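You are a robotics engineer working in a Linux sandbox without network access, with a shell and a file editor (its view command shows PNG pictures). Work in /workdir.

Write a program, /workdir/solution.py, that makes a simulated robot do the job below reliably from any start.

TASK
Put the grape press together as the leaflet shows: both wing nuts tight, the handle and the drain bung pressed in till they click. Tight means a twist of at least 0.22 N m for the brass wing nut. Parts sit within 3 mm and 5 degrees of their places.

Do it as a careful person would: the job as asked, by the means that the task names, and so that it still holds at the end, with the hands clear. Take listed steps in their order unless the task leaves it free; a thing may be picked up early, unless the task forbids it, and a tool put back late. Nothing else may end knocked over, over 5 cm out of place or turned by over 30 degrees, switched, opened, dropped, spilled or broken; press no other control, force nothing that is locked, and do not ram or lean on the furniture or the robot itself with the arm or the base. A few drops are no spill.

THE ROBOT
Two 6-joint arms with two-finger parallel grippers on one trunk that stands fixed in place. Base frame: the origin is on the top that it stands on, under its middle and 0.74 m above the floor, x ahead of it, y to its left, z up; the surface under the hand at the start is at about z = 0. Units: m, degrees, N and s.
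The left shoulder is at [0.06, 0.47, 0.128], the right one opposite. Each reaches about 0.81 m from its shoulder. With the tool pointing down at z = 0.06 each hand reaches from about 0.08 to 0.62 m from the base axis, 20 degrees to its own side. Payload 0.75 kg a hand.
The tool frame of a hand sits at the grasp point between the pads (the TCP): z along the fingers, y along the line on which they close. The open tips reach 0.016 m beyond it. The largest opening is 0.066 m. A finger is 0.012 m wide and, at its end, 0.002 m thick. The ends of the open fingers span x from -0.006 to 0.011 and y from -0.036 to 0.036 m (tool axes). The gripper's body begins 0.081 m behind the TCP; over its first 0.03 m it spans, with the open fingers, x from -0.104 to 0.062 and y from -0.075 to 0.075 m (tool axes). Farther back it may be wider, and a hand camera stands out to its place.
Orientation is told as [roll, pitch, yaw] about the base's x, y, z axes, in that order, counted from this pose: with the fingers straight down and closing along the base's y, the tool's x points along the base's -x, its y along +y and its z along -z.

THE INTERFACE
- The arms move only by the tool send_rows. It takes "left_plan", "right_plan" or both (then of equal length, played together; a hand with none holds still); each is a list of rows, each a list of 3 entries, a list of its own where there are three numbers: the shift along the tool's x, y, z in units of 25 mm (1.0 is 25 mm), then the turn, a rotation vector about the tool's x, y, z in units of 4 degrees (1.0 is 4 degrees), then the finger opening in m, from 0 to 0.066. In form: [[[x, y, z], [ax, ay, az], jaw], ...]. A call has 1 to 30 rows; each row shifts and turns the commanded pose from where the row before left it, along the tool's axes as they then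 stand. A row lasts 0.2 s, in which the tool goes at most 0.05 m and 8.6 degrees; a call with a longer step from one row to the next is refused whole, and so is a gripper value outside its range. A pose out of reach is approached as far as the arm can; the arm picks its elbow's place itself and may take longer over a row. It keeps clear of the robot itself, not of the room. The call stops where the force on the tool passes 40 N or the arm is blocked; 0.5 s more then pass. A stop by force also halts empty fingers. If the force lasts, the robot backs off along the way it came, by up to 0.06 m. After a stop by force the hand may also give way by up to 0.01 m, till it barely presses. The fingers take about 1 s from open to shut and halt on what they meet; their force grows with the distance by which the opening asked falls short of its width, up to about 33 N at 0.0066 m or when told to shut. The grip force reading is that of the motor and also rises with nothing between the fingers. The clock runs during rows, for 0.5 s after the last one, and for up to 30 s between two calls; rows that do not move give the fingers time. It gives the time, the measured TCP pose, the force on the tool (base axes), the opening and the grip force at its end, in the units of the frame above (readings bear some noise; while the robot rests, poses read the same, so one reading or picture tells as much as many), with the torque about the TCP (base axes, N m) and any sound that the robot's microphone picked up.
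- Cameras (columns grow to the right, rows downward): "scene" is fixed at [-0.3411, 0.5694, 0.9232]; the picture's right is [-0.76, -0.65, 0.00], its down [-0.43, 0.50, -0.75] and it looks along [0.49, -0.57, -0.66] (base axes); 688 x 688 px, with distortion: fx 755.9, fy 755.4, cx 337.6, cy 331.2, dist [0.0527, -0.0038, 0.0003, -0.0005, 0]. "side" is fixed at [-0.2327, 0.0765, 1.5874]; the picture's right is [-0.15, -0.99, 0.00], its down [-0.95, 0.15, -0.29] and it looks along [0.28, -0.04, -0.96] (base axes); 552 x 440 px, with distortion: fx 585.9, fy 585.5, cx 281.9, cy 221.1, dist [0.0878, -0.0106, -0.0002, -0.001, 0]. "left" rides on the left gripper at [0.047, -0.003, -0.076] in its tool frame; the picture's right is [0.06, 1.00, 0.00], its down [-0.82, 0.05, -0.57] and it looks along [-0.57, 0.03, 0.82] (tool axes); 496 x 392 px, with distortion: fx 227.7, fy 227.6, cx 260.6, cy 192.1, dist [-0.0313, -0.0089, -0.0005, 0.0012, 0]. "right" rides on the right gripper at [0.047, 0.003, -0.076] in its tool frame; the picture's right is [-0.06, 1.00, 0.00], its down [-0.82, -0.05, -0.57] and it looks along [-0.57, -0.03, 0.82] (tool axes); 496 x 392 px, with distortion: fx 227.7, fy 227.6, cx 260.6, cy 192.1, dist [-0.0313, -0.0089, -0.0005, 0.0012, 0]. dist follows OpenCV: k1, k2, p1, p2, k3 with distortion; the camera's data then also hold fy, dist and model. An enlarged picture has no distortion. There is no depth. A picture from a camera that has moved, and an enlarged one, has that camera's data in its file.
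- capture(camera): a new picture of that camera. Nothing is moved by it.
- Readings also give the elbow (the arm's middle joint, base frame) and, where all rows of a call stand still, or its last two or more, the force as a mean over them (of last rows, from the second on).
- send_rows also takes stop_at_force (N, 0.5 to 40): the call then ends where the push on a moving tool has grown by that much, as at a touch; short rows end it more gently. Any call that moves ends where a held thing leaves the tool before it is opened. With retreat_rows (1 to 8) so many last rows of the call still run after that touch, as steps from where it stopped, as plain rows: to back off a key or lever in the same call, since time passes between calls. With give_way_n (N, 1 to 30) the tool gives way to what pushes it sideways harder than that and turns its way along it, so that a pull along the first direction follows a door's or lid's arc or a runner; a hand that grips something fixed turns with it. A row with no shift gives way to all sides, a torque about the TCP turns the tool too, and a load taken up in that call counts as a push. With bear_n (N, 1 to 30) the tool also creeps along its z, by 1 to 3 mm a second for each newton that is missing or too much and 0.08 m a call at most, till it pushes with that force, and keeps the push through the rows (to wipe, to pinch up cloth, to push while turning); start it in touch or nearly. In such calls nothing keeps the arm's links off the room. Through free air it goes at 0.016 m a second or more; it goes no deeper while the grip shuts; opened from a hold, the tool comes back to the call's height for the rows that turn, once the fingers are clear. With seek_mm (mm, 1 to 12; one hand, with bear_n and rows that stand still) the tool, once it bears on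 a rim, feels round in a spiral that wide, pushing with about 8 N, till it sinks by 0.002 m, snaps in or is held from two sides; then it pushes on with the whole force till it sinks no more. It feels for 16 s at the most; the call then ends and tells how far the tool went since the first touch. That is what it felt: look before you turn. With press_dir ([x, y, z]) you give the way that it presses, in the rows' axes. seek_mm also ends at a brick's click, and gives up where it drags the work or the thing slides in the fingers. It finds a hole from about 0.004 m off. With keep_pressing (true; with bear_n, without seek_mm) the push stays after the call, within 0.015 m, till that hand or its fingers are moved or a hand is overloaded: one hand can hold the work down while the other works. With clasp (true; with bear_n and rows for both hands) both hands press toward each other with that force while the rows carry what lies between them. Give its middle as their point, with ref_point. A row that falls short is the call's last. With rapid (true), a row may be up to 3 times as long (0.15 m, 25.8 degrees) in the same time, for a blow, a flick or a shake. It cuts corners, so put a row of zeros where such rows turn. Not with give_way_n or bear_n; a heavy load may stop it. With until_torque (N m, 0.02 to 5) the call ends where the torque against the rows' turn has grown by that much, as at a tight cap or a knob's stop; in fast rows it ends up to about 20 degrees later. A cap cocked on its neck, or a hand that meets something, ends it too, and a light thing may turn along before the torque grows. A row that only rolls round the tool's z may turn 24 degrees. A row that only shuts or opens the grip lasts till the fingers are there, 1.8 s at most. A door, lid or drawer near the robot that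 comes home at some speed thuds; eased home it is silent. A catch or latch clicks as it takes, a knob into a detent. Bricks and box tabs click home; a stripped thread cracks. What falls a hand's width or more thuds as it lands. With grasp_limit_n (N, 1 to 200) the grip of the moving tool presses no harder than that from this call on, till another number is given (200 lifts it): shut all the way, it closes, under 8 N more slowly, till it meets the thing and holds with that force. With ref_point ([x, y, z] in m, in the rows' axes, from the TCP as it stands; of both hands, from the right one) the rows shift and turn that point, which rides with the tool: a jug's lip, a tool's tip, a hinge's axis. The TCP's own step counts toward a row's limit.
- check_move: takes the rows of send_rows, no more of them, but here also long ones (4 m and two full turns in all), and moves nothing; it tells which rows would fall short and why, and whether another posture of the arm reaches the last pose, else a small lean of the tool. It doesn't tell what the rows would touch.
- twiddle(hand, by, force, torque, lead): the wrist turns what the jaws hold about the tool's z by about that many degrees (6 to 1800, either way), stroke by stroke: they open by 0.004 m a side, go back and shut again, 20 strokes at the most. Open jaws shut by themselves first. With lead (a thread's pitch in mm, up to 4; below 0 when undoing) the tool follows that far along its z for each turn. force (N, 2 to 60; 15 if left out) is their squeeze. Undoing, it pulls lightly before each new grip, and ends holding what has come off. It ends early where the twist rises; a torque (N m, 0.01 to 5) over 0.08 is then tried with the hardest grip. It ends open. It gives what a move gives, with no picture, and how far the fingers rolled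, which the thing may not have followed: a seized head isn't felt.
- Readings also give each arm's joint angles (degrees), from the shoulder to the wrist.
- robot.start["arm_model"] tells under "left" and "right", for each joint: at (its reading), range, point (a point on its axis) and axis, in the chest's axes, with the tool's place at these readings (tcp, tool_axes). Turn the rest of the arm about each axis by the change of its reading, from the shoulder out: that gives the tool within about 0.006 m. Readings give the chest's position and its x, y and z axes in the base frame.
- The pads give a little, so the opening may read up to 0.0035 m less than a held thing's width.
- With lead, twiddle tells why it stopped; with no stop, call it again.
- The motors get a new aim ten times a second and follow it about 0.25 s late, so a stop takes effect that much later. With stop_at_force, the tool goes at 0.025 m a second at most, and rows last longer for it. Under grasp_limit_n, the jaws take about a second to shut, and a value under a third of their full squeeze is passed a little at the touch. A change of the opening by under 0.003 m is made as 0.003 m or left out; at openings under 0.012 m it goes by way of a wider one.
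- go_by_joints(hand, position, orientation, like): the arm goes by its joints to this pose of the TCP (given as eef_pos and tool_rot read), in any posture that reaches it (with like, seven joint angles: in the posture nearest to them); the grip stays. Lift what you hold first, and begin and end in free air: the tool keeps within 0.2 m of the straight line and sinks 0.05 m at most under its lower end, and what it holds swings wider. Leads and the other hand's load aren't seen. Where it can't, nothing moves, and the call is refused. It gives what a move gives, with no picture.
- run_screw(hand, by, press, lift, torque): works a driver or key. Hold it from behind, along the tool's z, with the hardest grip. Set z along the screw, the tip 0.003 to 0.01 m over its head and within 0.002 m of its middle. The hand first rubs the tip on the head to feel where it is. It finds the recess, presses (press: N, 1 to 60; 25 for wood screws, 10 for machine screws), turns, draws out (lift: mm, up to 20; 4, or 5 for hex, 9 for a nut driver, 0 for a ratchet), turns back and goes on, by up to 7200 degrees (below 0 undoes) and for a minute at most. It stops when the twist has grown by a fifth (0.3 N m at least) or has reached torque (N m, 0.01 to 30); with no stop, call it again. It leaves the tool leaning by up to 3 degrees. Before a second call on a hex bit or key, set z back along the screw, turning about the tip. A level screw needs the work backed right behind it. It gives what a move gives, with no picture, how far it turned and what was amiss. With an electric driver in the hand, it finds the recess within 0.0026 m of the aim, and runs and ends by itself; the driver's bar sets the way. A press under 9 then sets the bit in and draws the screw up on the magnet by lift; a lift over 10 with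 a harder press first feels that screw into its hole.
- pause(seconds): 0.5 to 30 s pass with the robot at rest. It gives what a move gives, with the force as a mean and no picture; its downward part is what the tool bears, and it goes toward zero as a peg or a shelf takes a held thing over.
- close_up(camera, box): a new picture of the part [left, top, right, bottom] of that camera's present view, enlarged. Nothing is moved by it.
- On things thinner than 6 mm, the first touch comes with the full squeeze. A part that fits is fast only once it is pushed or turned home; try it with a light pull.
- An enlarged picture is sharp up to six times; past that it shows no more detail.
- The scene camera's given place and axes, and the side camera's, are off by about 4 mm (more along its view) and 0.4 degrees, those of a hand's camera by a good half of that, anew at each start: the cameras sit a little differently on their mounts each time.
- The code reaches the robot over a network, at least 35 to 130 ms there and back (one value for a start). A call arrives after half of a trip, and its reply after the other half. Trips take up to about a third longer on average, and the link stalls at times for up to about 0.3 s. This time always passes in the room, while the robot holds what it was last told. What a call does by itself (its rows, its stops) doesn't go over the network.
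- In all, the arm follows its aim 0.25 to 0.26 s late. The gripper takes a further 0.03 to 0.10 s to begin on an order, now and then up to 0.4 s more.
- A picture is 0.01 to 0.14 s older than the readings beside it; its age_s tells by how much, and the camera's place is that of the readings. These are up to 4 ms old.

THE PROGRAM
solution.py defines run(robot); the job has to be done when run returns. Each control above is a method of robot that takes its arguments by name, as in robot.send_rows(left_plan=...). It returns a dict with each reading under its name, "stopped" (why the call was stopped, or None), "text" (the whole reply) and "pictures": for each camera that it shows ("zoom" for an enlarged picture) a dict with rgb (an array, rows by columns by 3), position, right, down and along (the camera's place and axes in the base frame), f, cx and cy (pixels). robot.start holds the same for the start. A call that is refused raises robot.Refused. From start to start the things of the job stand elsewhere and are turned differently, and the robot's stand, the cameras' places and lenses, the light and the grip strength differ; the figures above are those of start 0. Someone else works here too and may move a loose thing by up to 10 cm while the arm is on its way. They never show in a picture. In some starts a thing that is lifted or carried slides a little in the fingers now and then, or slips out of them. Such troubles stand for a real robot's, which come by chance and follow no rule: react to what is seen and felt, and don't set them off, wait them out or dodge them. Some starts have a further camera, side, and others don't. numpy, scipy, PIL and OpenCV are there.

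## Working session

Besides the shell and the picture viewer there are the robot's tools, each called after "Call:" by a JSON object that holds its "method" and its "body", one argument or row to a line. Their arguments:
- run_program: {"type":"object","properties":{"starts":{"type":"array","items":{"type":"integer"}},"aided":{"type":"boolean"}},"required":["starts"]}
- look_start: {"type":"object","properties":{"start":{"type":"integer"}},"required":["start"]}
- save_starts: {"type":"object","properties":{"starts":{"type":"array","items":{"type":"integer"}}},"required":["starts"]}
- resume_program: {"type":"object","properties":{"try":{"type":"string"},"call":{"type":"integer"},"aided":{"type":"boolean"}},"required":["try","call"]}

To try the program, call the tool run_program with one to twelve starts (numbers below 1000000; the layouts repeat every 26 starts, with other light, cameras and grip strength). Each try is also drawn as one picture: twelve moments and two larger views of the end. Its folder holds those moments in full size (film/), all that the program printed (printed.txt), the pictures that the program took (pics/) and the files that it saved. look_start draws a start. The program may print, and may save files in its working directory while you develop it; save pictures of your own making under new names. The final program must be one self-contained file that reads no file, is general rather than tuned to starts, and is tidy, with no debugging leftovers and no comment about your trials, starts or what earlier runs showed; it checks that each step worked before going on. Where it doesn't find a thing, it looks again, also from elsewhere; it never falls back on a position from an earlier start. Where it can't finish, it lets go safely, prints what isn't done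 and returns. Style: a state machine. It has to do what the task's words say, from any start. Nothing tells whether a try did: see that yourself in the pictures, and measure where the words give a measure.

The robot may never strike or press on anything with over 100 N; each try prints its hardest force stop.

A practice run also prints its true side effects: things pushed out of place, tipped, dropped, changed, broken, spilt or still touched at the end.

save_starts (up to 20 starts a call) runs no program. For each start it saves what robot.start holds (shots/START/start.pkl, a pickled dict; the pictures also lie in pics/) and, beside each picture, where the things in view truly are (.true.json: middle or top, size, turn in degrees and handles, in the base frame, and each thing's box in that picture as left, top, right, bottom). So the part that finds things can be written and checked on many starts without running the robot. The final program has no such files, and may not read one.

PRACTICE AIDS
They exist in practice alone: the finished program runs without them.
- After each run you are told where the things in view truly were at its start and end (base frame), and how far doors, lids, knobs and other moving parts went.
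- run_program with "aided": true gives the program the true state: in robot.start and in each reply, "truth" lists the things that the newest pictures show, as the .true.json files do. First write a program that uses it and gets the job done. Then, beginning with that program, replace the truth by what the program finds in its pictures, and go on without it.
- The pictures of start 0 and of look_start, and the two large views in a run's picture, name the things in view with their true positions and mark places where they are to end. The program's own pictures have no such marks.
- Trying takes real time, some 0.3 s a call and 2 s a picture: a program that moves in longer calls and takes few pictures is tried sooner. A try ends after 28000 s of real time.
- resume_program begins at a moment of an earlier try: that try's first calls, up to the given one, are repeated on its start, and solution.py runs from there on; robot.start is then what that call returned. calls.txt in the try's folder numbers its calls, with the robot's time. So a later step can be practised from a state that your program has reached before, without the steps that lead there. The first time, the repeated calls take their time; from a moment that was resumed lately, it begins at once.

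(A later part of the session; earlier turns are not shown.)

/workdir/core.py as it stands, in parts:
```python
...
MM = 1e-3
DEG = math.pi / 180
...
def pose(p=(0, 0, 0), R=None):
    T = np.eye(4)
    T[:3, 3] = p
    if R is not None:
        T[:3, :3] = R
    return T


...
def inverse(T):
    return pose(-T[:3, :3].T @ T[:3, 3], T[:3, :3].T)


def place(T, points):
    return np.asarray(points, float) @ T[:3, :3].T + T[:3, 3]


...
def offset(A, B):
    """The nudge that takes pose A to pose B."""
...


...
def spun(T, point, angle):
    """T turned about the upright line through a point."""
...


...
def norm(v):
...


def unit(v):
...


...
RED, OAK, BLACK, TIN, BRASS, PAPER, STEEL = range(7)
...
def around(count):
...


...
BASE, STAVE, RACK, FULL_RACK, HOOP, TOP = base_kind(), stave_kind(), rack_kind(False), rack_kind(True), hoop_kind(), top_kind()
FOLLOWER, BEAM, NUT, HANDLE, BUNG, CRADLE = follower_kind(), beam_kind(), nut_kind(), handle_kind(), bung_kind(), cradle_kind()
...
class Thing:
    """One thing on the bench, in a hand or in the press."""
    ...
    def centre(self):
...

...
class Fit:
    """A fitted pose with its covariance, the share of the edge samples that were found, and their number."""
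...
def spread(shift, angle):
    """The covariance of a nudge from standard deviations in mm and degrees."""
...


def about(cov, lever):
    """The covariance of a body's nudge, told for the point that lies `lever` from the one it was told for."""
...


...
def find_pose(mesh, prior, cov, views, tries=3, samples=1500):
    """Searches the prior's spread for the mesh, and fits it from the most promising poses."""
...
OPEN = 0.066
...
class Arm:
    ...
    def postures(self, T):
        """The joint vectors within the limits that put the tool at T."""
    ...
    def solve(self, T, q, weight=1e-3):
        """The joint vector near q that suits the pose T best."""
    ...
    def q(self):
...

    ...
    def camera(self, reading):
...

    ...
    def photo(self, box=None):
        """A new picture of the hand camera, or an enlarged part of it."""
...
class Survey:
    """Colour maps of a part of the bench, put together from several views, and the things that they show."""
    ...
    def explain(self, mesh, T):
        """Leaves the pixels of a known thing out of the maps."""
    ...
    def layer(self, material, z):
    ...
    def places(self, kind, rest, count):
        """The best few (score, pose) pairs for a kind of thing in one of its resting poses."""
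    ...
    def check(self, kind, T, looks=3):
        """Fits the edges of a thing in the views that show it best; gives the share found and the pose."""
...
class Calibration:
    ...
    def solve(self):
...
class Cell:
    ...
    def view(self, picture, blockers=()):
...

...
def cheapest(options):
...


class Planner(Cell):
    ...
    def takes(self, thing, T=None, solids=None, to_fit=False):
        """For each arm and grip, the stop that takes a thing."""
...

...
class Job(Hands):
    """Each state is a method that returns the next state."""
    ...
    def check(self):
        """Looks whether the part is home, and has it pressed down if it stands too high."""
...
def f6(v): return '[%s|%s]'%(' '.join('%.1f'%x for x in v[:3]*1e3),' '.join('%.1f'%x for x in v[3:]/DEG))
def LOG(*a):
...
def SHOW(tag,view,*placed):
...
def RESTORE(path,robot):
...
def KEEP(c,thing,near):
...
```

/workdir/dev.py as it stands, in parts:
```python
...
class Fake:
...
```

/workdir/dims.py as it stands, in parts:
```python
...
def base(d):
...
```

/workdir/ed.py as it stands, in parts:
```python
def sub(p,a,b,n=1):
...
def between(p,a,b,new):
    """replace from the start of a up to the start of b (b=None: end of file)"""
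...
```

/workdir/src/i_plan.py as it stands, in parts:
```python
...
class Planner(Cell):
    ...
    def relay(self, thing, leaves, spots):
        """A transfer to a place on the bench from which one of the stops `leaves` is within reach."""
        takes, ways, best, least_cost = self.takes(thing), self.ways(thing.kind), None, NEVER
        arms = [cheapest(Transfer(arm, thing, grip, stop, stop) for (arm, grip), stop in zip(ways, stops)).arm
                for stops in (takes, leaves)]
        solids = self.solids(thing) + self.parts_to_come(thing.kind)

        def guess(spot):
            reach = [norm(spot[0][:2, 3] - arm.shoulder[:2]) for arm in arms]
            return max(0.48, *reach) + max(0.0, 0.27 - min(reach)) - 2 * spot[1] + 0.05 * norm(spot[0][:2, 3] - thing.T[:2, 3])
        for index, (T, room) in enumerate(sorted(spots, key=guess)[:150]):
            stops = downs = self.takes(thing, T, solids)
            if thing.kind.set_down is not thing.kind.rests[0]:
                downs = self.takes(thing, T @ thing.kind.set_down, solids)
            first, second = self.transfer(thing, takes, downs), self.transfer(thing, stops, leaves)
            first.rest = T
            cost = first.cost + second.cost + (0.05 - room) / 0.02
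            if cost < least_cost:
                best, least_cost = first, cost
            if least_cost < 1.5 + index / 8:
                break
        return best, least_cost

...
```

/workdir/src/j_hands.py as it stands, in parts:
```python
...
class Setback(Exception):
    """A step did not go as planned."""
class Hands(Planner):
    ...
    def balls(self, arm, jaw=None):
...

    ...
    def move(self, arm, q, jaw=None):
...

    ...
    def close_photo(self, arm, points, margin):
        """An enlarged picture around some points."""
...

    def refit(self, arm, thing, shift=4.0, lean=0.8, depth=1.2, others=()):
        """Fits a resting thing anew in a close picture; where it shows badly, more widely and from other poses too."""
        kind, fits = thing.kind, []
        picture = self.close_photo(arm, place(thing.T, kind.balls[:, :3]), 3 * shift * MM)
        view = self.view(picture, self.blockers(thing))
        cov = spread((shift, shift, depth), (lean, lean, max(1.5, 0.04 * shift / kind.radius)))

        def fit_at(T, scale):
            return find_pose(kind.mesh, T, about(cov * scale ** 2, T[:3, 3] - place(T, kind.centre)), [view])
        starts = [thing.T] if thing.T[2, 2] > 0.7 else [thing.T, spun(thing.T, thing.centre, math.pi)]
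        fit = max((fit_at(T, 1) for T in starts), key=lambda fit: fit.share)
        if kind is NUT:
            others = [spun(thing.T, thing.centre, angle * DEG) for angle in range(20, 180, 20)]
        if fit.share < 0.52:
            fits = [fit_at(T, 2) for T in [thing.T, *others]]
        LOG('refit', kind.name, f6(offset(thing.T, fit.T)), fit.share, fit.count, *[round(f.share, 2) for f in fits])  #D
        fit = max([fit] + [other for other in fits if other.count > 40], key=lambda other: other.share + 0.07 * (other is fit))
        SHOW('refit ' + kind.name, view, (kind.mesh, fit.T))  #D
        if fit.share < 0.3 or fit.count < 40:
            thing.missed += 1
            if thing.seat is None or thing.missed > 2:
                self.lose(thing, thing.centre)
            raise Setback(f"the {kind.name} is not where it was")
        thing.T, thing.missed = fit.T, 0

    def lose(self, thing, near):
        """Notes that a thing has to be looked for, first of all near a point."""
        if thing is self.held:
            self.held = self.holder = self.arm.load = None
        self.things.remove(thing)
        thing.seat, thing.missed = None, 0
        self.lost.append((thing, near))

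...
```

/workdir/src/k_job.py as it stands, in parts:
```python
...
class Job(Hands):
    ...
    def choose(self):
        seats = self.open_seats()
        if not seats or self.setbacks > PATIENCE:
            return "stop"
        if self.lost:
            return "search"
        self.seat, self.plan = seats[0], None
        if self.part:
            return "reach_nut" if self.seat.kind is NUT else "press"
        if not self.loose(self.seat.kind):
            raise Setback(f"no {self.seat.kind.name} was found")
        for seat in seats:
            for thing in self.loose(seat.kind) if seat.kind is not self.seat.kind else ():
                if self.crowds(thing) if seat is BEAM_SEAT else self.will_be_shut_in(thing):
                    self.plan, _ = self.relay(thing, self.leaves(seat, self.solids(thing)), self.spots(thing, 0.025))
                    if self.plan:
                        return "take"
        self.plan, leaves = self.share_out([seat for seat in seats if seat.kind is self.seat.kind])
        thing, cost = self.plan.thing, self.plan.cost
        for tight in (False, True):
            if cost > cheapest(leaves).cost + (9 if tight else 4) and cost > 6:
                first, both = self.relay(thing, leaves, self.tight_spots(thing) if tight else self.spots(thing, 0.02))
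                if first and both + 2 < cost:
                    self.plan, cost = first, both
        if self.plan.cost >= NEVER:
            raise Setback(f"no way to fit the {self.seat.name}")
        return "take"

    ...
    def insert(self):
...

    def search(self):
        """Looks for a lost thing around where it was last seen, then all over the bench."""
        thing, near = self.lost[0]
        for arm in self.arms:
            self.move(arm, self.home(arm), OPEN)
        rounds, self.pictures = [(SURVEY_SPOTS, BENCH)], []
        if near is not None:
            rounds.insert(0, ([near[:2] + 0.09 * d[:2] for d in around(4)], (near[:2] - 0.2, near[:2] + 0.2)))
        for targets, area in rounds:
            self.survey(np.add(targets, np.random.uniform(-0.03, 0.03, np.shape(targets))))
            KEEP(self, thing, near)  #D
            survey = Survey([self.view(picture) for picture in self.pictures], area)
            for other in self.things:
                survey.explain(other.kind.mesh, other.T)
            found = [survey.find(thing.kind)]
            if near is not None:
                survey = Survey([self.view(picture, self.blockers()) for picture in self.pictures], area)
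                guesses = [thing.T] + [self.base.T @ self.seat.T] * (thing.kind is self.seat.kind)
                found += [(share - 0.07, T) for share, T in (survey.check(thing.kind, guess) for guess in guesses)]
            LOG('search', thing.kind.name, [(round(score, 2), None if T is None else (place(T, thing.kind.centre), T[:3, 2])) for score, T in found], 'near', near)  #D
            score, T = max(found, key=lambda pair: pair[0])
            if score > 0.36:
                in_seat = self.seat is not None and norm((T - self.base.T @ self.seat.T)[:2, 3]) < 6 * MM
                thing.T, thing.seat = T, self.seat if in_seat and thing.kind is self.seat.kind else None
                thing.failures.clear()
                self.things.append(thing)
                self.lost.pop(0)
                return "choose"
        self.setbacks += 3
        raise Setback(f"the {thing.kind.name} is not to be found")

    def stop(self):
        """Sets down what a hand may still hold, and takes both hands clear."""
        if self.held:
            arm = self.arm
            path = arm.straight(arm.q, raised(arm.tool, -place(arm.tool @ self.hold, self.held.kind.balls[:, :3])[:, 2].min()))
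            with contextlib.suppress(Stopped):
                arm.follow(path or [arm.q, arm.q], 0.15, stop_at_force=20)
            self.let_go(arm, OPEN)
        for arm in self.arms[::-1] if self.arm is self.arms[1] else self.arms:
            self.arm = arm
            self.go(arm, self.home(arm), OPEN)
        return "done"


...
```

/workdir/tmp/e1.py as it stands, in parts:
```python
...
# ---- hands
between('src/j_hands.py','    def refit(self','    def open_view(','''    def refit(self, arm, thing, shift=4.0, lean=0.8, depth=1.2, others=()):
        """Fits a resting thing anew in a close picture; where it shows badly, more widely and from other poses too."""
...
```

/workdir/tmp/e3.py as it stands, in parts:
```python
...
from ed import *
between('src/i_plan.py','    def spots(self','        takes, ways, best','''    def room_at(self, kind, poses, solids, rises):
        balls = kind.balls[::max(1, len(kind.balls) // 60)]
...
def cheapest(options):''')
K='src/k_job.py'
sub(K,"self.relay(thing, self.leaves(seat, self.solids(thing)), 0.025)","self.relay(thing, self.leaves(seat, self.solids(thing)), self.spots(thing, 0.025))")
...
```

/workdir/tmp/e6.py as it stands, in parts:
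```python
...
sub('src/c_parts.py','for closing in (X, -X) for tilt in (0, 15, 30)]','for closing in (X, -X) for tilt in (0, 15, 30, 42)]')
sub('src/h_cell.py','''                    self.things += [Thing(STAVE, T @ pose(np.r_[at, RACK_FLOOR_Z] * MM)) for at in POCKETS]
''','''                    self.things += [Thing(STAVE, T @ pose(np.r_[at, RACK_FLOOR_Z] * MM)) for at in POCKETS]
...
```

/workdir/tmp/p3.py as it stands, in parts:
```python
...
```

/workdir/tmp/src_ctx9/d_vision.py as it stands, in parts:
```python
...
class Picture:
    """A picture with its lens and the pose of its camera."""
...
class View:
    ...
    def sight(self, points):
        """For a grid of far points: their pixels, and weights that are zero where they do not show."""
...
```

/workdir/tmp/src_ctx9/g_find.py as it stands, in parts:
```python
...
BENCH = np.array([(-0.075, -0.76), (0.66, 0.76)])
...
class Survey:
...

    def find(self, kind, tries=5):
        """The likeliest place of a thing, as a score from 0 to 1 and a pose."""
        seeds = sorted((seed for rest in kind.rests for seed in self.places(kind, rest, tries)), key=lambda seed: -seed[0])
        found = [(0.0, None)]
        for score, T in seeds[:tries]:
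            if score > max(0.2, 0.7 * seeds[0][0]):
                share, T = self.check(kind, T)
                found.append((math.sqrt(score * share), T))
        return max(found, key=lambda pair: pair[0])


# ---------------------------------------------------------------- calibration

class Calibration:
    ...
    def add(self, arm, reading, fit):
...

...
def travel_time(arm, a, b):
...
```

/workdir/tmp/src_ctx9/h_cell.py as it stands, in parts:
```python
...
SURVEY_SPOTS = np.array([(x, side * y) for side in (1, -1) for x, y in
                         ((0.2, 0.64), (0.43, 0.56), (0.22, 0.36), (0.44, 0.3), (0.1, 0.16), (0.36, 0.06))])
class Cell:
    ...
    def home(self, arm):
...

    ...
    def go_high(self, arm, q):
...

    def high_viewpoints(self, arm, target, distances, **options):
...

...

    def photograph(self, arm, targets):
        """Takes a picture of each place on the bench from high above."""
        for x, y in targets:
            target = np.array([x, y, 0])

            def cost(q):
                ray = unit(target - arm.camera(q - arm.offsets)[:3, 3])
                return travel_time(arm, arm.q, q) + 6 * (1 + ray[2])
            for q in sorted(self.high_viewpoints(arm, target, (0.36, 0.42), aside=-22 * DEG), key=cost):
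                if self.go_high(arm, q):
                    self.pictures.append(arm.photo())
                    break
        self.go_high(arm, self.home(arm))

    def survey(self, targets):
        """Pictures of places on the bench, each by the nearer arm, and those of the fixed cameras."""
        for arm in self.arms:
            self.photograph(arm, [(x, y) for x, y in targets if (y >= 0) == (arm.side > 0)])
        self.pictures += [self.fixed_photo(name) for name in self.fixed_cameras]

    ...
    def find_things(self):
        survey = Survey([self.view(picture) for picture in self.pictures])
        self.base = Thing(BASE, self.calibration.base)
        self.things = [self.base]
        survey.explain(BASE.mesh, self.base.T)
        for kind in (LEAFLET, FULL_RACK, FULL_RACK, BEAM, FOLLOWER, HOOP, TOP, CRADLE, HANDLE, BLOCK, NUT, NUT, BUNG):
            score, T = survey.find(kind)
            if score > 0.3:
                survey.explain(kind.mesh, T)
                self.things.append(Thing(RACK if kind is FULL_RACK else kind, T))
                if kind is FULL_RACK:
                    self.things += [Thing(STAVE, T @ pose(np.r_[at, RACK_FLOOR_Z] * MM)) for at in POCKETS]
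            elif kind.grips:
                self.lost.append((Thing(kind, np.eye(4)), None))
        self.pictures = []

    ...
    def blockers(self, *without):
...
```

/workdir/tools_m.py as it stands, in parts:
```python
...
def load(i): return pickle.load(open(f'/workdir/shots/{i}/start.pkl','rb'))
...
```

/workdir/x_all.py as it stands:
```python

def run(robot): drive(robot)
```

```bash
cd /workdir; for s in 13 21; do ./lg 043_start$s 600 | grep found; done; ls runs/043_start13 runs/043_start13/s runs/043_start13/pics | head -60; sed -n 1,60p dev.py | cut -c1-220
```

```text
67 136 found [('base', [0.29, -0.051, 0.0]), ('leaflet', [0.535, -0.062, 0.1]), ('rack', [0.215, 0.141, 0.014]), ('rack', [0.243, -0.289, 0.014]), ('beam', [0.462, 0.113, 0.046]), ('follower', [0.309, -0.447, 0.025]), ('eared hoop', [0.422, 0.105, 0.008]), ('top hoop', [0.402, -0.263, 0.012]), ('cradle', [0.28, 0.334, 0.02]), ('handle', [0.339, 0.492, 0.012]), ('block', [0.198, -0.434, 0.01]), ('wing nut', [0.16, -0.386, 0.009]), ('bung', [0.188, -0.521, 0.009])]
71 149 found [('base', [0.298, 0.106, -0.0]), ('leaflet', [0.548, 0.025, 0.1]), ('rack', [0.145, 0.217, 0.014]), ('rack', [0.207, -0.098, 0.014]), ('beam', [0.389, 0.489, 0.046]), ('follower', [0.337, -0.41, 0.025]), ('eared hoop', [0.391, 0.362, 0.008]), ('top hoop', [0.434, -0.01, 0.012]), ('cradle', [0.278, 0.535, 0.02]), ('handle', [0.594, 0.54, 0.012]), ('block', [0.219, -0.283, 0.01]), ('wing nut', [0.054, -0.082, 0.009]), ('bung', [0.086, 0.074, 0.009])]
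runs/043_start13:
calls.txt
film
film.png
log.txt
pics
printed.txt
s
solution.py
states.txt

runs/043_start13/pics:
000_left.json
000_left.png
000_right.json
000_right.png
000_scene.json
000_scene.png
000_side.json
000_side.png
005_left.json
005_left.png
010_right.json
010_right.png
014_left.json
014_left.png
016_left.json
016_left.png
019_left.json
019_left.png
021_left.json
021_left.png
024_left.json
024_left.png
026_left.json
026_left.png
030_right.json
030_right.png
032_right.json
032_right.png
035_right.json
035_right.png
038_right.json
038_right.png
040_right.json
040_right.png
043_right.json
043_right.png
045_scene.json
045_scene.png
046_side.json
046_side.png
049_left.json
049_left.png
052_left.json
052_left.png
054_left.json
054_left.png
057_left.json
057_left.png
from core import *
from tools_m import montage, load
import pickle
np.set_printoptions(precision=2,suppress=True,linewidth=200)
def overlay(pic,placed,scale=1,blockers=(),gamma=0.75,spacing=3.,crop=None):
    """placed: (mesh, T in camera)"""
    im=(255*(pic.rgb/255.)**gamma).astype(np.uint8)
    if scale!=1: im=cv2.resize(im,None,fx=scale,fy=scale,interpolation=cv2.INTER_CUBIC)
    tri=triangles_in_view(list(placed)+list(blockers)); al=[]
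    for m,T in placed:
        o=Outline(pic,m,T,tri,spacing=spacing/scale,limit=4000)
        uv=(pic.pixels(place(T,o.points))+.5)*scale-.5; al.append(uv)
        for u in np.round(uv).astype(int): cv2.circle(im,(int(u[0]),int(u[1])),0,(0,255,255),-1)
    if crop is not None:
        al=np.vstack(al)
        if len(al):
            lo=np.maximum(al.min(0)-crop,0).astype(int); hi=(al.max(0)+crop).astype(int); im=im[lo[1]:hi[1],lo[0]:hi[0]]
    return im
def fitsize(im,s): 
    k=s/max(im.shape[:2]); return cv2.resize(im,None,fx=k,fy=k,interpolation=cv2.INTER_AREA if k<1 else cv2.INTER_CUBIC)
def fit_dims(maker,d,free,views,sig=(12,8,5,3,2,1.5,1,1),verbose=True,dsig=5.):
    """views: list of [picture, T_world_obj(list), prior sigma(6)]; pose nudge per view"""
    d=dict(d); d0=dict(d); X=[np.zeros(6) for v in views]; nf=len(free)
    for sg in sig:
        m=maker(d); dm=[(maker({**d,k:d[k]+0.05}).corners-m.corners)/0.05 for k in free]
        rows=[]
        for i,(pic,T,pr) in enumerate(views):
            Ci=inverse(pic.camera); Tc=Ci@nudged(T,X[i]); o=Outline(pic,m,Tc,triangles_in_view([(m,Tc)]),limit=1500)
            if len(o)==0: continue
            uv=pic.pixels(place(Tc,o.points)); c,w=edge_candidates(pic,o,uv,int(max(3,2.5*sg)))
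            J=np.zeros((len(o),nf+6*len(views)))
            for k in range(nf):
                e=m.edges[o.edge]; dp=dm[k][e[:,0]]*(1-o.share[:,None])+dm[k][e[:,1]]*o.share[:,None]
                J[:,k]=((pic.pixels(place(Tc,o.points+dp*0.01))-uv)*o.normal).sum(1)/0.01
            for k in range(6):
                v=X[i].copy(); v[k]+=1e-5
                J[:,nf+6*i+k]=((pic.pixels(place(Ci@nudged(T,v),o.points))-uv)*o.normal).sum(1)/1e-5
            rows.append((J,c,w))
        J,c,w=(np.concatenate(a) for a in zip(*rows))
        P=np.r_[np.full(nf,1/dsig**2),np.concatenate([1/np.array(v[2])**2 for v in views])]; x0=np.r_[[d[k]-d0[k] for k in free],np.concatenate(X)]
        dx=np.zeros(len(P))
        for it in range(8):
            r=c-(J@dx)[:,None]; p=w*np.exp(-.5*(r/sg)**2); p/=p.sum(1,keepdims=True)+0.15; W=p.sum(1); t=(p*c).sum(1)
            H=J.T@(J*W[:,None])/(4*sg**2)+np.diag(P); dx=np.linalg.solve(H,J.T@t/(4*sg**2)-P*x0)
        for k,n in enumerate(free): d[n]+=dx[k]
        for i in range(len(views)): X[i]+=dx[nf+6*i:nf+6*i+6]
    sd=np.sqrt(np.diag(np.linalg.inv(H)))
    if verbose: print(', '.join(f'{n}={d[n]:.1f}({sd[k]:.1f})' for k,n in enumerate(free)),' inl %.2f'%W.mean())
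    return d,[nudged(v[1],x) for v,x in zip(views,X)]
class Fake:
    def __init__(self,start): self.start=start
def survey_cell(s):
    import glob
    d=pickle.load(open(glob.glob(f'/workdir/runs/012_start{s}/survey.pkl')[0],'rb'))
    c=Cell(Fake(d['start']))
    for a,m,v in zip(c.arms,d['mounts'],d['x'][:24].reshape(2,12)): a.nominal_mount=m; a.offsets=v[:6]; a.mount_error=v[6:]
    c.calibration=Calibration(c.arms,d['base'])
    c.pictures=[unraw(r,c) for r in d['pics']]
    return c
def unraw(r,c):
```

```bash
cd /workdir && cat > tmp/v9.py <<'E'
import sys,glob,cv2,numpy as np
ims=[]
for s in (13,21):
    for cam in ('scene','side'):
        f=sorted(glob.glob(f'/workdir/runs/043_start{s}/pics/04*_{cam}.png'))[0]
        im=cv2.imread(f); im=cv2.resize(im,(int(im.shape[1]*560/im.shape[0]),560)); ims.append(im)
cv2.imwrite('/workdir/tmp/a.png',np.vstack([np.hstack(ims[:2]),np.hstack(ims[2:])]))
E
./py tmp/v9.py
```

```text
(no output)
```

View /workdir/tmp/a.png

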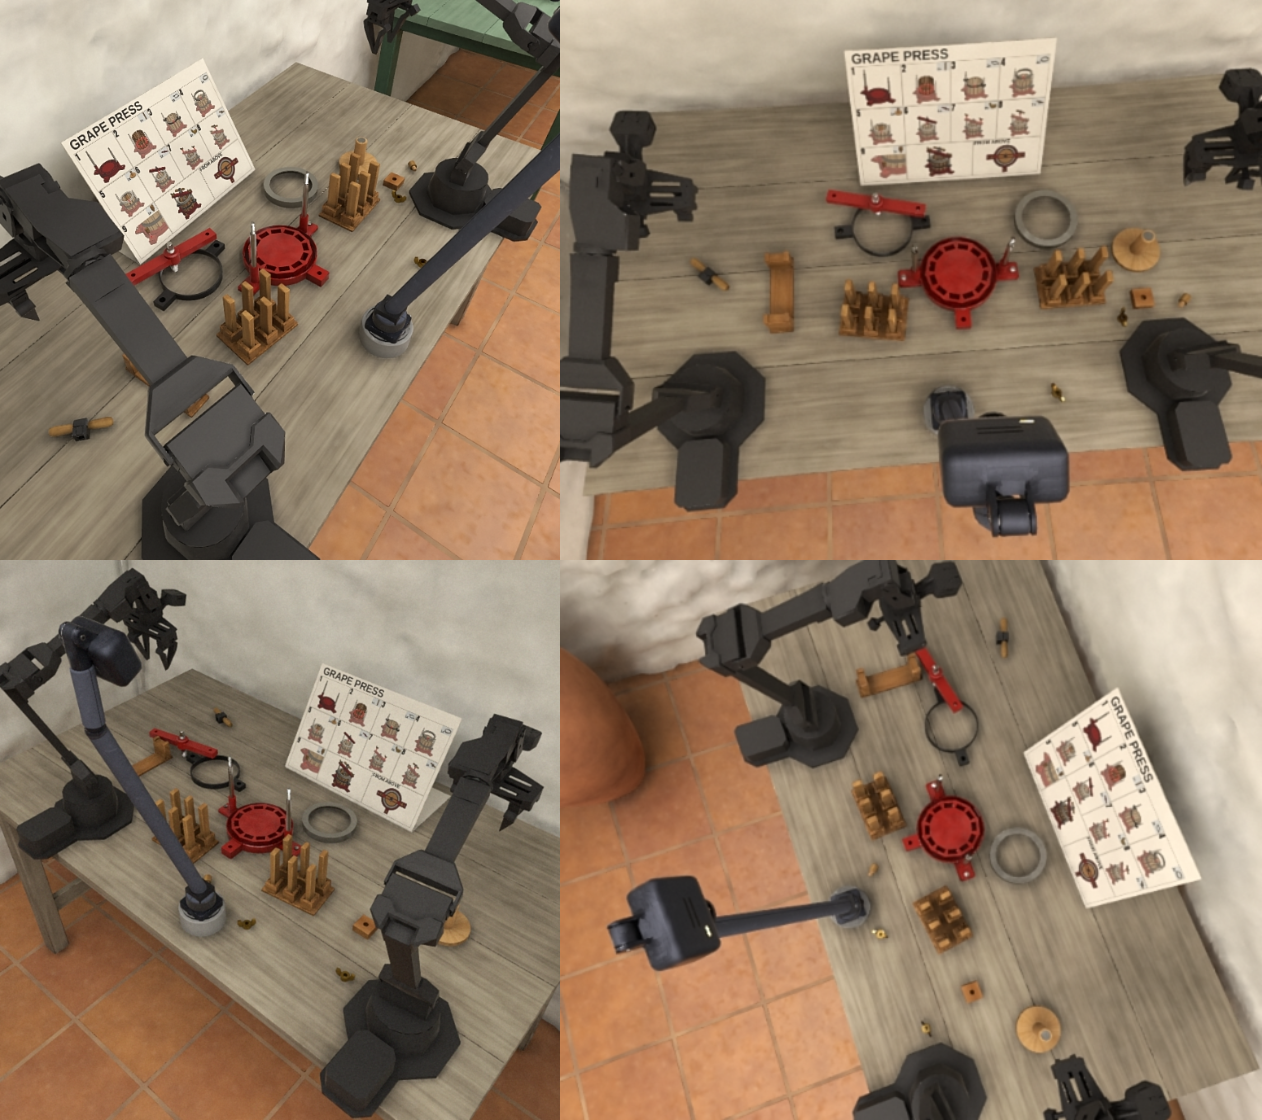

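```bash
cd /workdir && cat >> dev.py <<'E'
def run_cell(run):
    """the state saved after look in a run, with the survey pictures rebuilt from pics/"""
    import glob,json,core
    from PIL import Image
    f=sorted(glob.glob(f'/workdir/runs/{run}/s/*_found.pkl'))[0]; n=int(os.path.basename(f)[:4])
    robot=Fake(None); robot.Refused=KeyError
    c=RESTORE(f,robot); pics=[]
    for p in sorted(glob.glob(f'/workdir/runs/{run}/pics/*.png')):
        k,cam=os.path.basename(p)[:-4].split('_')[:2]
        if not 11<int(k)<=n or cam=='zoom': continue
        d=json.load(open(p[:-4]+'.json')); d['rgb']=np.array(Image.open(p).convert('RGB'))
        a=next((a for a in c.arms if a.hand==cam),None)
        pic=Picture(d,white=a.white if a else None)
        if a:
            T=pic.camera@inverse(a.nominal_mount); o=a.offsets; a.offsets=o*0
            pic.arm,pic.width=a,0.066; pic.reading=max(a.postures(T) or [a.solve(T,a.reading)],key=lambda q:q[4]); a.offsets=o
        pics.append(pic)
    return c,pics
_found_cell=found_cell
def found_cell(s):
    import glob
    f=sorted(glob.glob('/workdir/runs/*_start*/s/*_found.pkl'))
    f=[x for x in f if int(x.split('_start')[1].split('/')[0])%26==s]
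    if not f: return _found_cell(s)
    robot=Fake(None); robot.Refused=KeyError
    c=RESTORE(f[-1],robot); j=Job.__new__(Job); j.__dict__.update(c.__dict__); return j
E
cat runs/043_start13/pics/014_left.json | head -30 | tr -d '\n '; echo
cat > tmp/f2.py <<'E'
from dev import *
ims=[]
for run in sys.argv[1:]:
    c,pics=run_cell(run)
    s=Survey([c.view(p) for p in pics])
    for t in c.things:
        if t.kind is not STAVE: s.explain(FULL_RACK.mesh if t.kind is RACK else t.kind.mesh,t.T)
    for sc,T in s.places(NUT,np.eye(4),4): print(run,round(sc,2),T[:2,3].round(3),round(s.check(NUT,T)[0],2))
    L=s.layer(BRASS,0.01); pts=np.concatenate([s.grid,np.zeros(s.grid.shape[:2]+(1,))],2)
    W=sum(v.sight(pts)[1] for v in s.views if v.picture.arm); W2=sum(v.sight(pts)[1] for v in s.views if not v.picture.arm)
    print(W.max(),W2.max())
    ims.append(np.hstack([cv2.resize(np.clip(x,0,1)[::-1,::-1]*255,None,fx=1.6,fy=1.6) for x in (L,W/W.max()*3)]))
cv2.imwrite('/workdir/tmp/a.png',np.vstack(ims))
E
./py tmp/f2.py 043_start13 043_start21; sed -n '/^class View/,/def outline/p' src/d_vision.py; sed -n '/^def likeness/,/^def suits/p' src/d_vision.py
```

```text
{"position":[0.2011,0.4967,0.3941],"right":[-0.5508,0.7749,0.3102],"down":[0.8165,0.4232,0.3929],"along":[0.1731,0.4697,-0.8657],"f":227.7,"cx":260.6,"cy":192.1,"fy":227.6,"dist":[-0.0313,-0.0089,-0.0005,0.0012,0],"model":"radial","age_s":0.125}
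043_start13 0.3 [ 0.03 -0.22] 0.29
043_start13 0.08 [ 0.   -0.22] 0.07
043_start13 0.02 [ 0.17 -0.36] 0.0
043_start13 0.01 [ 0.04 -0.2 ] 0.0
11.570804828992438 1.9504217669176065
043_start21 0.35 [ 0.08 -0.32] 0.24
043_start21 0.19 [ 0.09 -0.34] 0.17
043_start21 0.13 [ 0.39 -0.76] 0.08
043_start21 0.08 [ 0.35 -0.74] 0.02
11.111183589925874 1.0665855993261495
class View:
    """A picture, its camera's pose in some frame, and the things there that may be in the way."""

    def __init__(self, picture, camera, blockers=()):
        self.picture, self.to_camera = picture, inverse(camera)
        self.blockers = triangles_in_view([(mesh, self.to_camera @ T) for mesh, T in blockers])
        self._clear = None

    def sight(self, points):
        """For a grid of far points: their pixels, and weights that are zero where they do not show."""
        picture = self.picture
        if self._clear is None:
            uv = np.stack(np.meshgrid(*(np.arange(4, n, 8) for n in picture.size)), -1)
            rays = np.concatenate([(uv - picture.centre) / picture.f, np.ones(uv.shape[:2] + (1,))], 2) * 3
            clear = np.float32(~hidden(rays.reshape(-1, 3), self.blockers)).reshape(uv.shape[:2])
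            self._clear = cv2.erode(clear, np.ones((3, 3)))
        local = place(self.to_camera, points).astype(np.float32)
        uv, depth = picture.pixels(local).astype(np.float32), local[..., 2]
        height = (inverse(self.to_camera)[2, 3] - points[..., 2]).astype(np.float32)
        sharpness = np.minimum(picture.f[0] / np.maximum(depth, 0.05) / 600, 1.5) * height ** 2 / (local ** 2).sum(-1)
        return uv, cv2.remap(self._clear, uv / 8 - 0.5, None, cv2.INTER_NEAREST) * (depth > 0.05) * sharpness ** 2

    def outline(self, mesh, T, **options):
def likeness(log, material):
    """From 0 to 1, how well colours, taken relative to the bench top's, suit a material."""
    a, b, v = log[..., 0] - log[..., 1], log[..., 1] - log[..., 2], log[..., 1]
    if material == RED:
        return soft((a - 0.22) / 0.1) * soft((0.5 * a - b - 0.02) / 0.08)
    if material == OAK:
        return soft((a + b - 0.17) / 0.07) * soft((b - 0.3 * a) / 0.06) * soft((a - 0.3 * b) / 0.05)
    if material == BRASS:
        return soft((b - 1.7 * a - 0.1) / 0.1) * soft((b - 0.22) / 0.1)
    if material == BLACK:
        return soft((-0.26 - v) / 0.18) * soft((0.005 - a - b) / 0.065)
    if material == TIN:
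        return soft((-0.04 - a - b) / 0.04) * soft((v + 0.75) / 0.2)
    if material == PAPER:
        return soft((v - 0.22) / 0.1) * soft(-(a + b) / 0.05)
    return np.full(a.shape, 0.6, np.float32)


def suits(log, materials):[ WARN:0@2.658] global loadsave.cpp:1063 imwrite_ Unsupported depth image for selected encoder is fallbacked to CV_8U.
```

View /workdir/tmp/a.png

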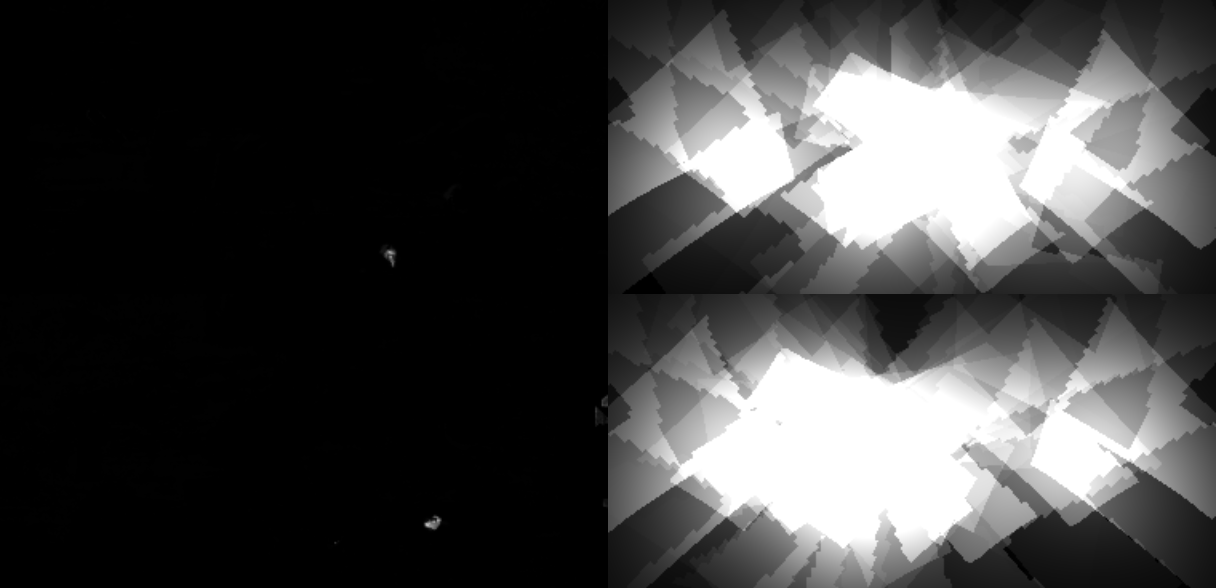

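```bash
cd /workdir && cat > tmp/e4.py <<'E'
import sys; sys.path.insert(0,'/workdir')
from ed import *
between('src/g_find.py','    def find(self, kind, tries=5):','# ---------------------------------------------------------------- calibration','''    def find(self, kind, tries=5):
        """The likeliest places of a thing, best first, each as a score from 0 to 1 and a pose."""
        seeds = sorted((seed for rest in kind.rests for seed in self.places(kind, rest, tries)), key=lambda seed: -seed[0])
        found = [(0.0, None)]
        for score, T in seeds[:tries]:
            if score > max(0.15, 0.7 * seeds[0][0]):
                share, T = self.check(kind, T)
                found.append((math.sqrt(score * max(share, 0.1)), T))
        return sorted(found, key=lambda pair: -pair[0])


''')
H='src/h_cell.py'
sub(H,'''            score, T = survey.find(kind)
            if score > 0.3:''','''            score, T = survey.find(kind)[0]
            LOG('find', kind.name, score)  #D
            if score > (0.2 if kind.grips else 0.3):''')
between(H,'    def photograph(self','    def survey(self','''    def hover(self, arm, target):
        """Takes the hand high above a point, so that its camera looks down on it; tells whether it got there."""
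        def cost(q):
            ray = unit(target - arm.camera(q - arm.offsets)[:3, 3])
            return travel_time(arm, arm.q, q) + 6 * (1 + ray[2])
        return any(self.go_high(arm, q) for q in sorted(self.high_viewpoints(arm, target, (0.36, 0.42), aside=-22 * DEG), key=cost))

''')
sub(H,'''            self.photograph(arm, [(x, y) for x, y in targets if (y >= 0) == (arm.side > 0)])
''','''            for x, y in targets:
                if (y >= 0) == (arm.side > 0) and self.hover(arm, np.array([x, y, 0])):
                    self.pictures.append(arm.photo())
            self.go_high(arm, self.home(arm))
''')
between('src/j_hands.py','    def refit(self','    def lose(self','''    def sight(self, arm, thing, shift, lean, depth, others=()):
        """Fits a resting thing in a close picture; where it shows badly, more widely and from other poses too."""
        kind, fits = thing.kind, []
        picture = self.close_photo(arm, place(thing.T, kind.balls[:, :3]), 3 * shift * MM)
        view = self.view(picture, self.blockers(thing))
        cov = spread((shift, shift, depth), (lean, lean, max(1.5, 0.04 * shift / kind.radius)))

        def fit_at(T, scale):
            return find_pose(kind.mesh, T, about(cov * scale ** 2, T[:3, 3] - place(T, kind.centre)), [view])
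        starts = [thing.T] if thing.T[2, 2] > 0.7 else [thing.T, spun(thing.T, thing.centre, math.pi)]
        fit = max((fit_at(T, 1) for T in starts), key=lambda fit: fit.share)
        if kind is NUT:
            others = [spun(thing.T, thing.centre, angle * DEG) for angle in range(20, 180, 20)]
        if fit.share < 0.52:
            fits = [fit_at(T, 2) for T in [thing.T, *others]]
        LOG('refit', kind.name, f6(offset(thing.T, fit.T)), fit.share, fit.count, *[round(f.share, 2) for f in fits])  #D
        fit = max([fit] + [other for other in fits if other.count > 40], key=lambda other: other.share + 0.07 * (other is fit))
        SHOW('refit ' + kind.name, view, (kind.mesh, fit.T))  #D
        return fit

    def refit(self, arm, thing, shift=4.0, lean=0.8, depth=1.2, others=()):
        """Measures anew where a resting thing is."""
        fit = self.sight(arm, thing, shift, lean, depth, others)
        if fit.share < 0.3 or fit.count < 40:
            thing.missed += 1
            if thing.seat is None or thing.missed > 2:
                self.lose(thing, thing.centre)
            raise Setback(f"the {thing.kind.name} is not where it was")
        thing.T, thing.missed = fit.T, 0

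''')
between('src/k_job.py','    def search(self):','    def stop(self):','''    def search(self):
        """Looks for a lost thing around where it was last seen, then all over the bench."""
        thing, near = self.lost[0]
        for arm in self.arms:
            self.move(arm, self.home(arm), OPEN)
        rounds, guesses, self.pictures = [(SURVEY_SPOTS, BENCH)], [], []
        if near is not None:
            rounds.insert(0, ([near[:2] + 0.09 * d[:2] for d in around(4)], (near[:2] - 0.2, near[:2] + 0.2)))
            guesses = [thing.T] + [self.base.T @ self.seat.T] * (thing.kind is self.seat.kind)
        for targets, area in rounds:
            self.survey(np.add(targets, np.random.uniform(-0.03, 0.03, np.shape(targets))))
            KEEP(self, thing, near)  #D
            survey = Survey([self.view(picture) for picture in self.pictures], area)
            for other in self.things:
                survey.explain(other.kind.mesh, other.T)
            found = survey.find(thing.kind)
            LOG('search', thing.kind.name, [(round(score, 2), place(T, thing.kind.centre), T[:3, 2]) for score, T in found if score], 'near', near)  #D
            for T in [T for score, T in found if score > 0.2] + guesses:
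                if self.confirm(thing, T):
                    return "choose"
            guesses = []
        self.setbacks += 3
        raise Setback(f"the {thing.kind.name} is not to be found")

    def confirm(self, thing, T):
        """Looks closely whether a lost thing is at a pose, and notes it there if so."""
        guess = Thing(thing.kind, T)
        arm = self.arm = self.arms[int(guess.centre[1] < 0)]
        fit = self.sight(arm, guess, 6, 1.5, 3) if self.hover(arm, guess.centre) else Fit(T)
        self.go_high(arm, self.home(arm))
        if fit.share < 0.4 or fit.count < 100:
            return False
        guess.T = fit.T
        if self.seat and thing.kind is self.seat.kind and norm((fit.T - self.base.T @ self.seat.T)[:2, 3]) < 6 * MM:
            guess.seat = self.seat
        self.things.append(guess)
        self.lost.pop(0)
        return True

''')
E
python3 tmp/e4.py && python3 build.py && grep -n "\.find(" tmp/f1.py; (./py tmp/p3.py 0 1 4 8 10 11 > tmp/p3a.txt 2>&1 & ./py tmp/p3.py 15 17 18 20 > tmp/p3b.txt 2>&1; wait); cat tmp/p3a.txt tmp/p3b.txt
```

```text
0 39s [relay beam l5 5.8 (0.13,-0.12) 3s] | stav l4 3.9 | eare l3 4.5 | top  r3 1.6 | foll r2 0.2 | beam r9 0.6 | left r1 8.9 | righ r0 0.7 | [relay handle l17 0.3 (0.25,0.06) 18s] | hand r3 1.6 | bung r3 0.5
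1 22s eare l4 2.6 | top  r3 1.8 | foll r3 1.3 | beam l12 6.5 | [relay wing nut r4 5.6 (0.10,0.06) 4s] | left l0 0.1 | righ r0 0.3 | [relay handle l9 0.2 (0.37,0.51) 3s] | hand l3 1.6 | bung r5 0.6
4 277s eare l4 2.5 | top  r4 1.8 | foll r3 1.2 | beam l12 4.2 | [relay wing nut r0 0.2 (0.13,0.00) 2s] | left l0 0.1 | righ r0 0.1 | [relay handle l5 0.2 (0.10,0.15) 3s] | hand l3 1.6 | [relay bung r6 25.3 (0.11,-0.11) 256s] | bung r5 0.5
8 40s eare l3 4.3 | top  r3 1.6 | foll r2 0.2 | [relay beam l3 4.3 (0.13,-0.09) 2s] | beam r9 0.7 | left r2 8.2 | righ r0 0.1 | [relay handle l17 1.5 (0.10,-0.12) 20s] | hand r1 0.8 | [relay bung r8 0.8 (0.33,-0.55) 2s] | bung r3 0.5
10 47s eare l3 4.3 | top  r3 1.7 | foll r2 0.4 | [relay beam l7 0.7 (0.11,0.02) 10s] | beam r10 0.8 | left r2 8.3 | righ r0 0.1 | [relay handle l17 3.6 (0.10,-0.15) 20s] | hand r1 0.6 | bung r3 1.5
11 27s [relay beam l2 0.1 (0.34,0.48) 2s] | [relay bung r4 0.6 (0.24,-0.20) 5s] | eare l4 2.5 | top  r0 1.7 | foll r3 1.2 | beam l12 4.1 | [relay wing nut r0 0.7 (0.13,0.00) 2s] | left l0 0.1 | righ r0 0.2 | [relay handle l9 0.1 (0.52,0.42) 2s] | hand l3 1.4 | bung r3 0.5
15 38s [relay beam l3 4.3 (0.13,-0.09) 4s] | eare l2 3.4 | top  r3 1.6 | foll r2 0.2 | beam r10 2.9 | [relay wing nut r0 0.3 (0.13,0.00) 1s] | left l0 0.9 | righ r0 0.2 | [relay handle l17 3.5 (0.10,-0.12) 17s] | hand r2 0.9 | bung r3 0.6
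17 26s eare l4 2.5 | top  r3 1.6 | foll r3 1.1 | beam l12 5.1 | left l2 4.2 | righ r0 0.1 | [relay handle l17 0.4 (0.10,0.03) 10s] | hand r3 1.4 | bung r5 0.6
18 44s [relay beam l7 0.2 (0.49,0.39) 4s] | eare l4 2.6 | top  r3 1.6 | foll r3 1.1 | beam l12 6.3 | [relay wing nut r0 0.2 (0.13,0.00) 2s] | left l0 0.1 | righ r0 0.2 | [relay handle l17 0.2 (0.43,0.12) 20s] | hand l3 1.6 | bung r4 0.7
20 28s stav r5 4.5 | stav r4 5.6 | eare l4 2.5 | top  r2 3.5 | [relay follower r2 0.2 (0.18,-0.01) 8s] | foll l2 0.1 | beam l6 1.6 | left l0 1.5 | [relay wing nut l6 0.9 (0.10,0.09) 3s] | righ l2 5.9 | [relay handle l14 0.4 (0.52,0.48) 2s] | hand l1 0.7 | bung r5 0.8
```

```bash
cd /workdir && python3 - <<'E'
import sys; sys.path.insert(0,'/workdir')
from ed import *
sub('src/k_job.py','''        for tight in (False, True):
            if cost > cheapest(leaves).cost + (9 if tight else 4) and cost > 6:
''','''        least = cheapest(leaves).cost + cheapest(self.takes(thing)).cost
        for tight in (False, True):
            if cost > max(6, least + (9 if tight else 2)):
''')
E
python3 build.py x_all.py && ./py tmp/p3.py 4
```

```text
4 149s eare l4 2.5 | top  r4 1.8 | foll r3 1.2 | beam l12 4.2 | [relay wing nut r0 0.2 (0.13,0.00) 2s] | left l0 0.1 | righ r0 0.1 | [relay handle l5 0.2 (0.10,0.15) 4s] | hand l3 1.6 | [relay bung r6 25.3 (0.11,-0.11) 125s] | bung r5 0.5
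```

```bash
cd /workdir && python3 - <<'E'
import sys; sys.path.insert(0,'/workdir')
from ed import *
sub('src/i_plan.py','''            if least_cost < 1.5 + index / 8:''','''            if least_cost < cheapest(takes).cost + cheapest(leaves).cost + 1.5 + index / 8:''')
E
python3 build.py x_all.py && timeout 300 ./py tmp/p3.py 4 9
```

```text
4 47s eare l4 2.5 | top  r4 1.8 | foll r3 1.2 | beam l12 4.2 | [relay wing nut r0 0.2 (0.13,0.00) 1s] | left l0 0.1 | righ r0 0.1 | [relay handle l5 0.2 (0.10,0.18) 2s] | hand l3 1.9 | [relay bung r6 27.5 (0.13,-0.01) 25s] | bung r5 1.3
9 28s [relay beam l2 0.0 (0.49,0.51) 1s] | stav r4 5.3 | eare l0 2.5 | top  r2 3.5 | [relay follower r2 0.2 (0.10,-0.12) 1s] | foll l3 1.7 | beam l9 0.7 | [relay wing nut r6 7.5 (0.13,0.00) 1s] | left l0 0.1 | [relay wing nut r0 1.0 (0.13,0.00) 1s] | righ l2 5.9 | [relay handle l17 0.5 (0.43,0.54) 2s] | hand l1 0.8 | [relay bung r6 0.5 (0.12,0.01) 6s] | bung r5 0.8
```

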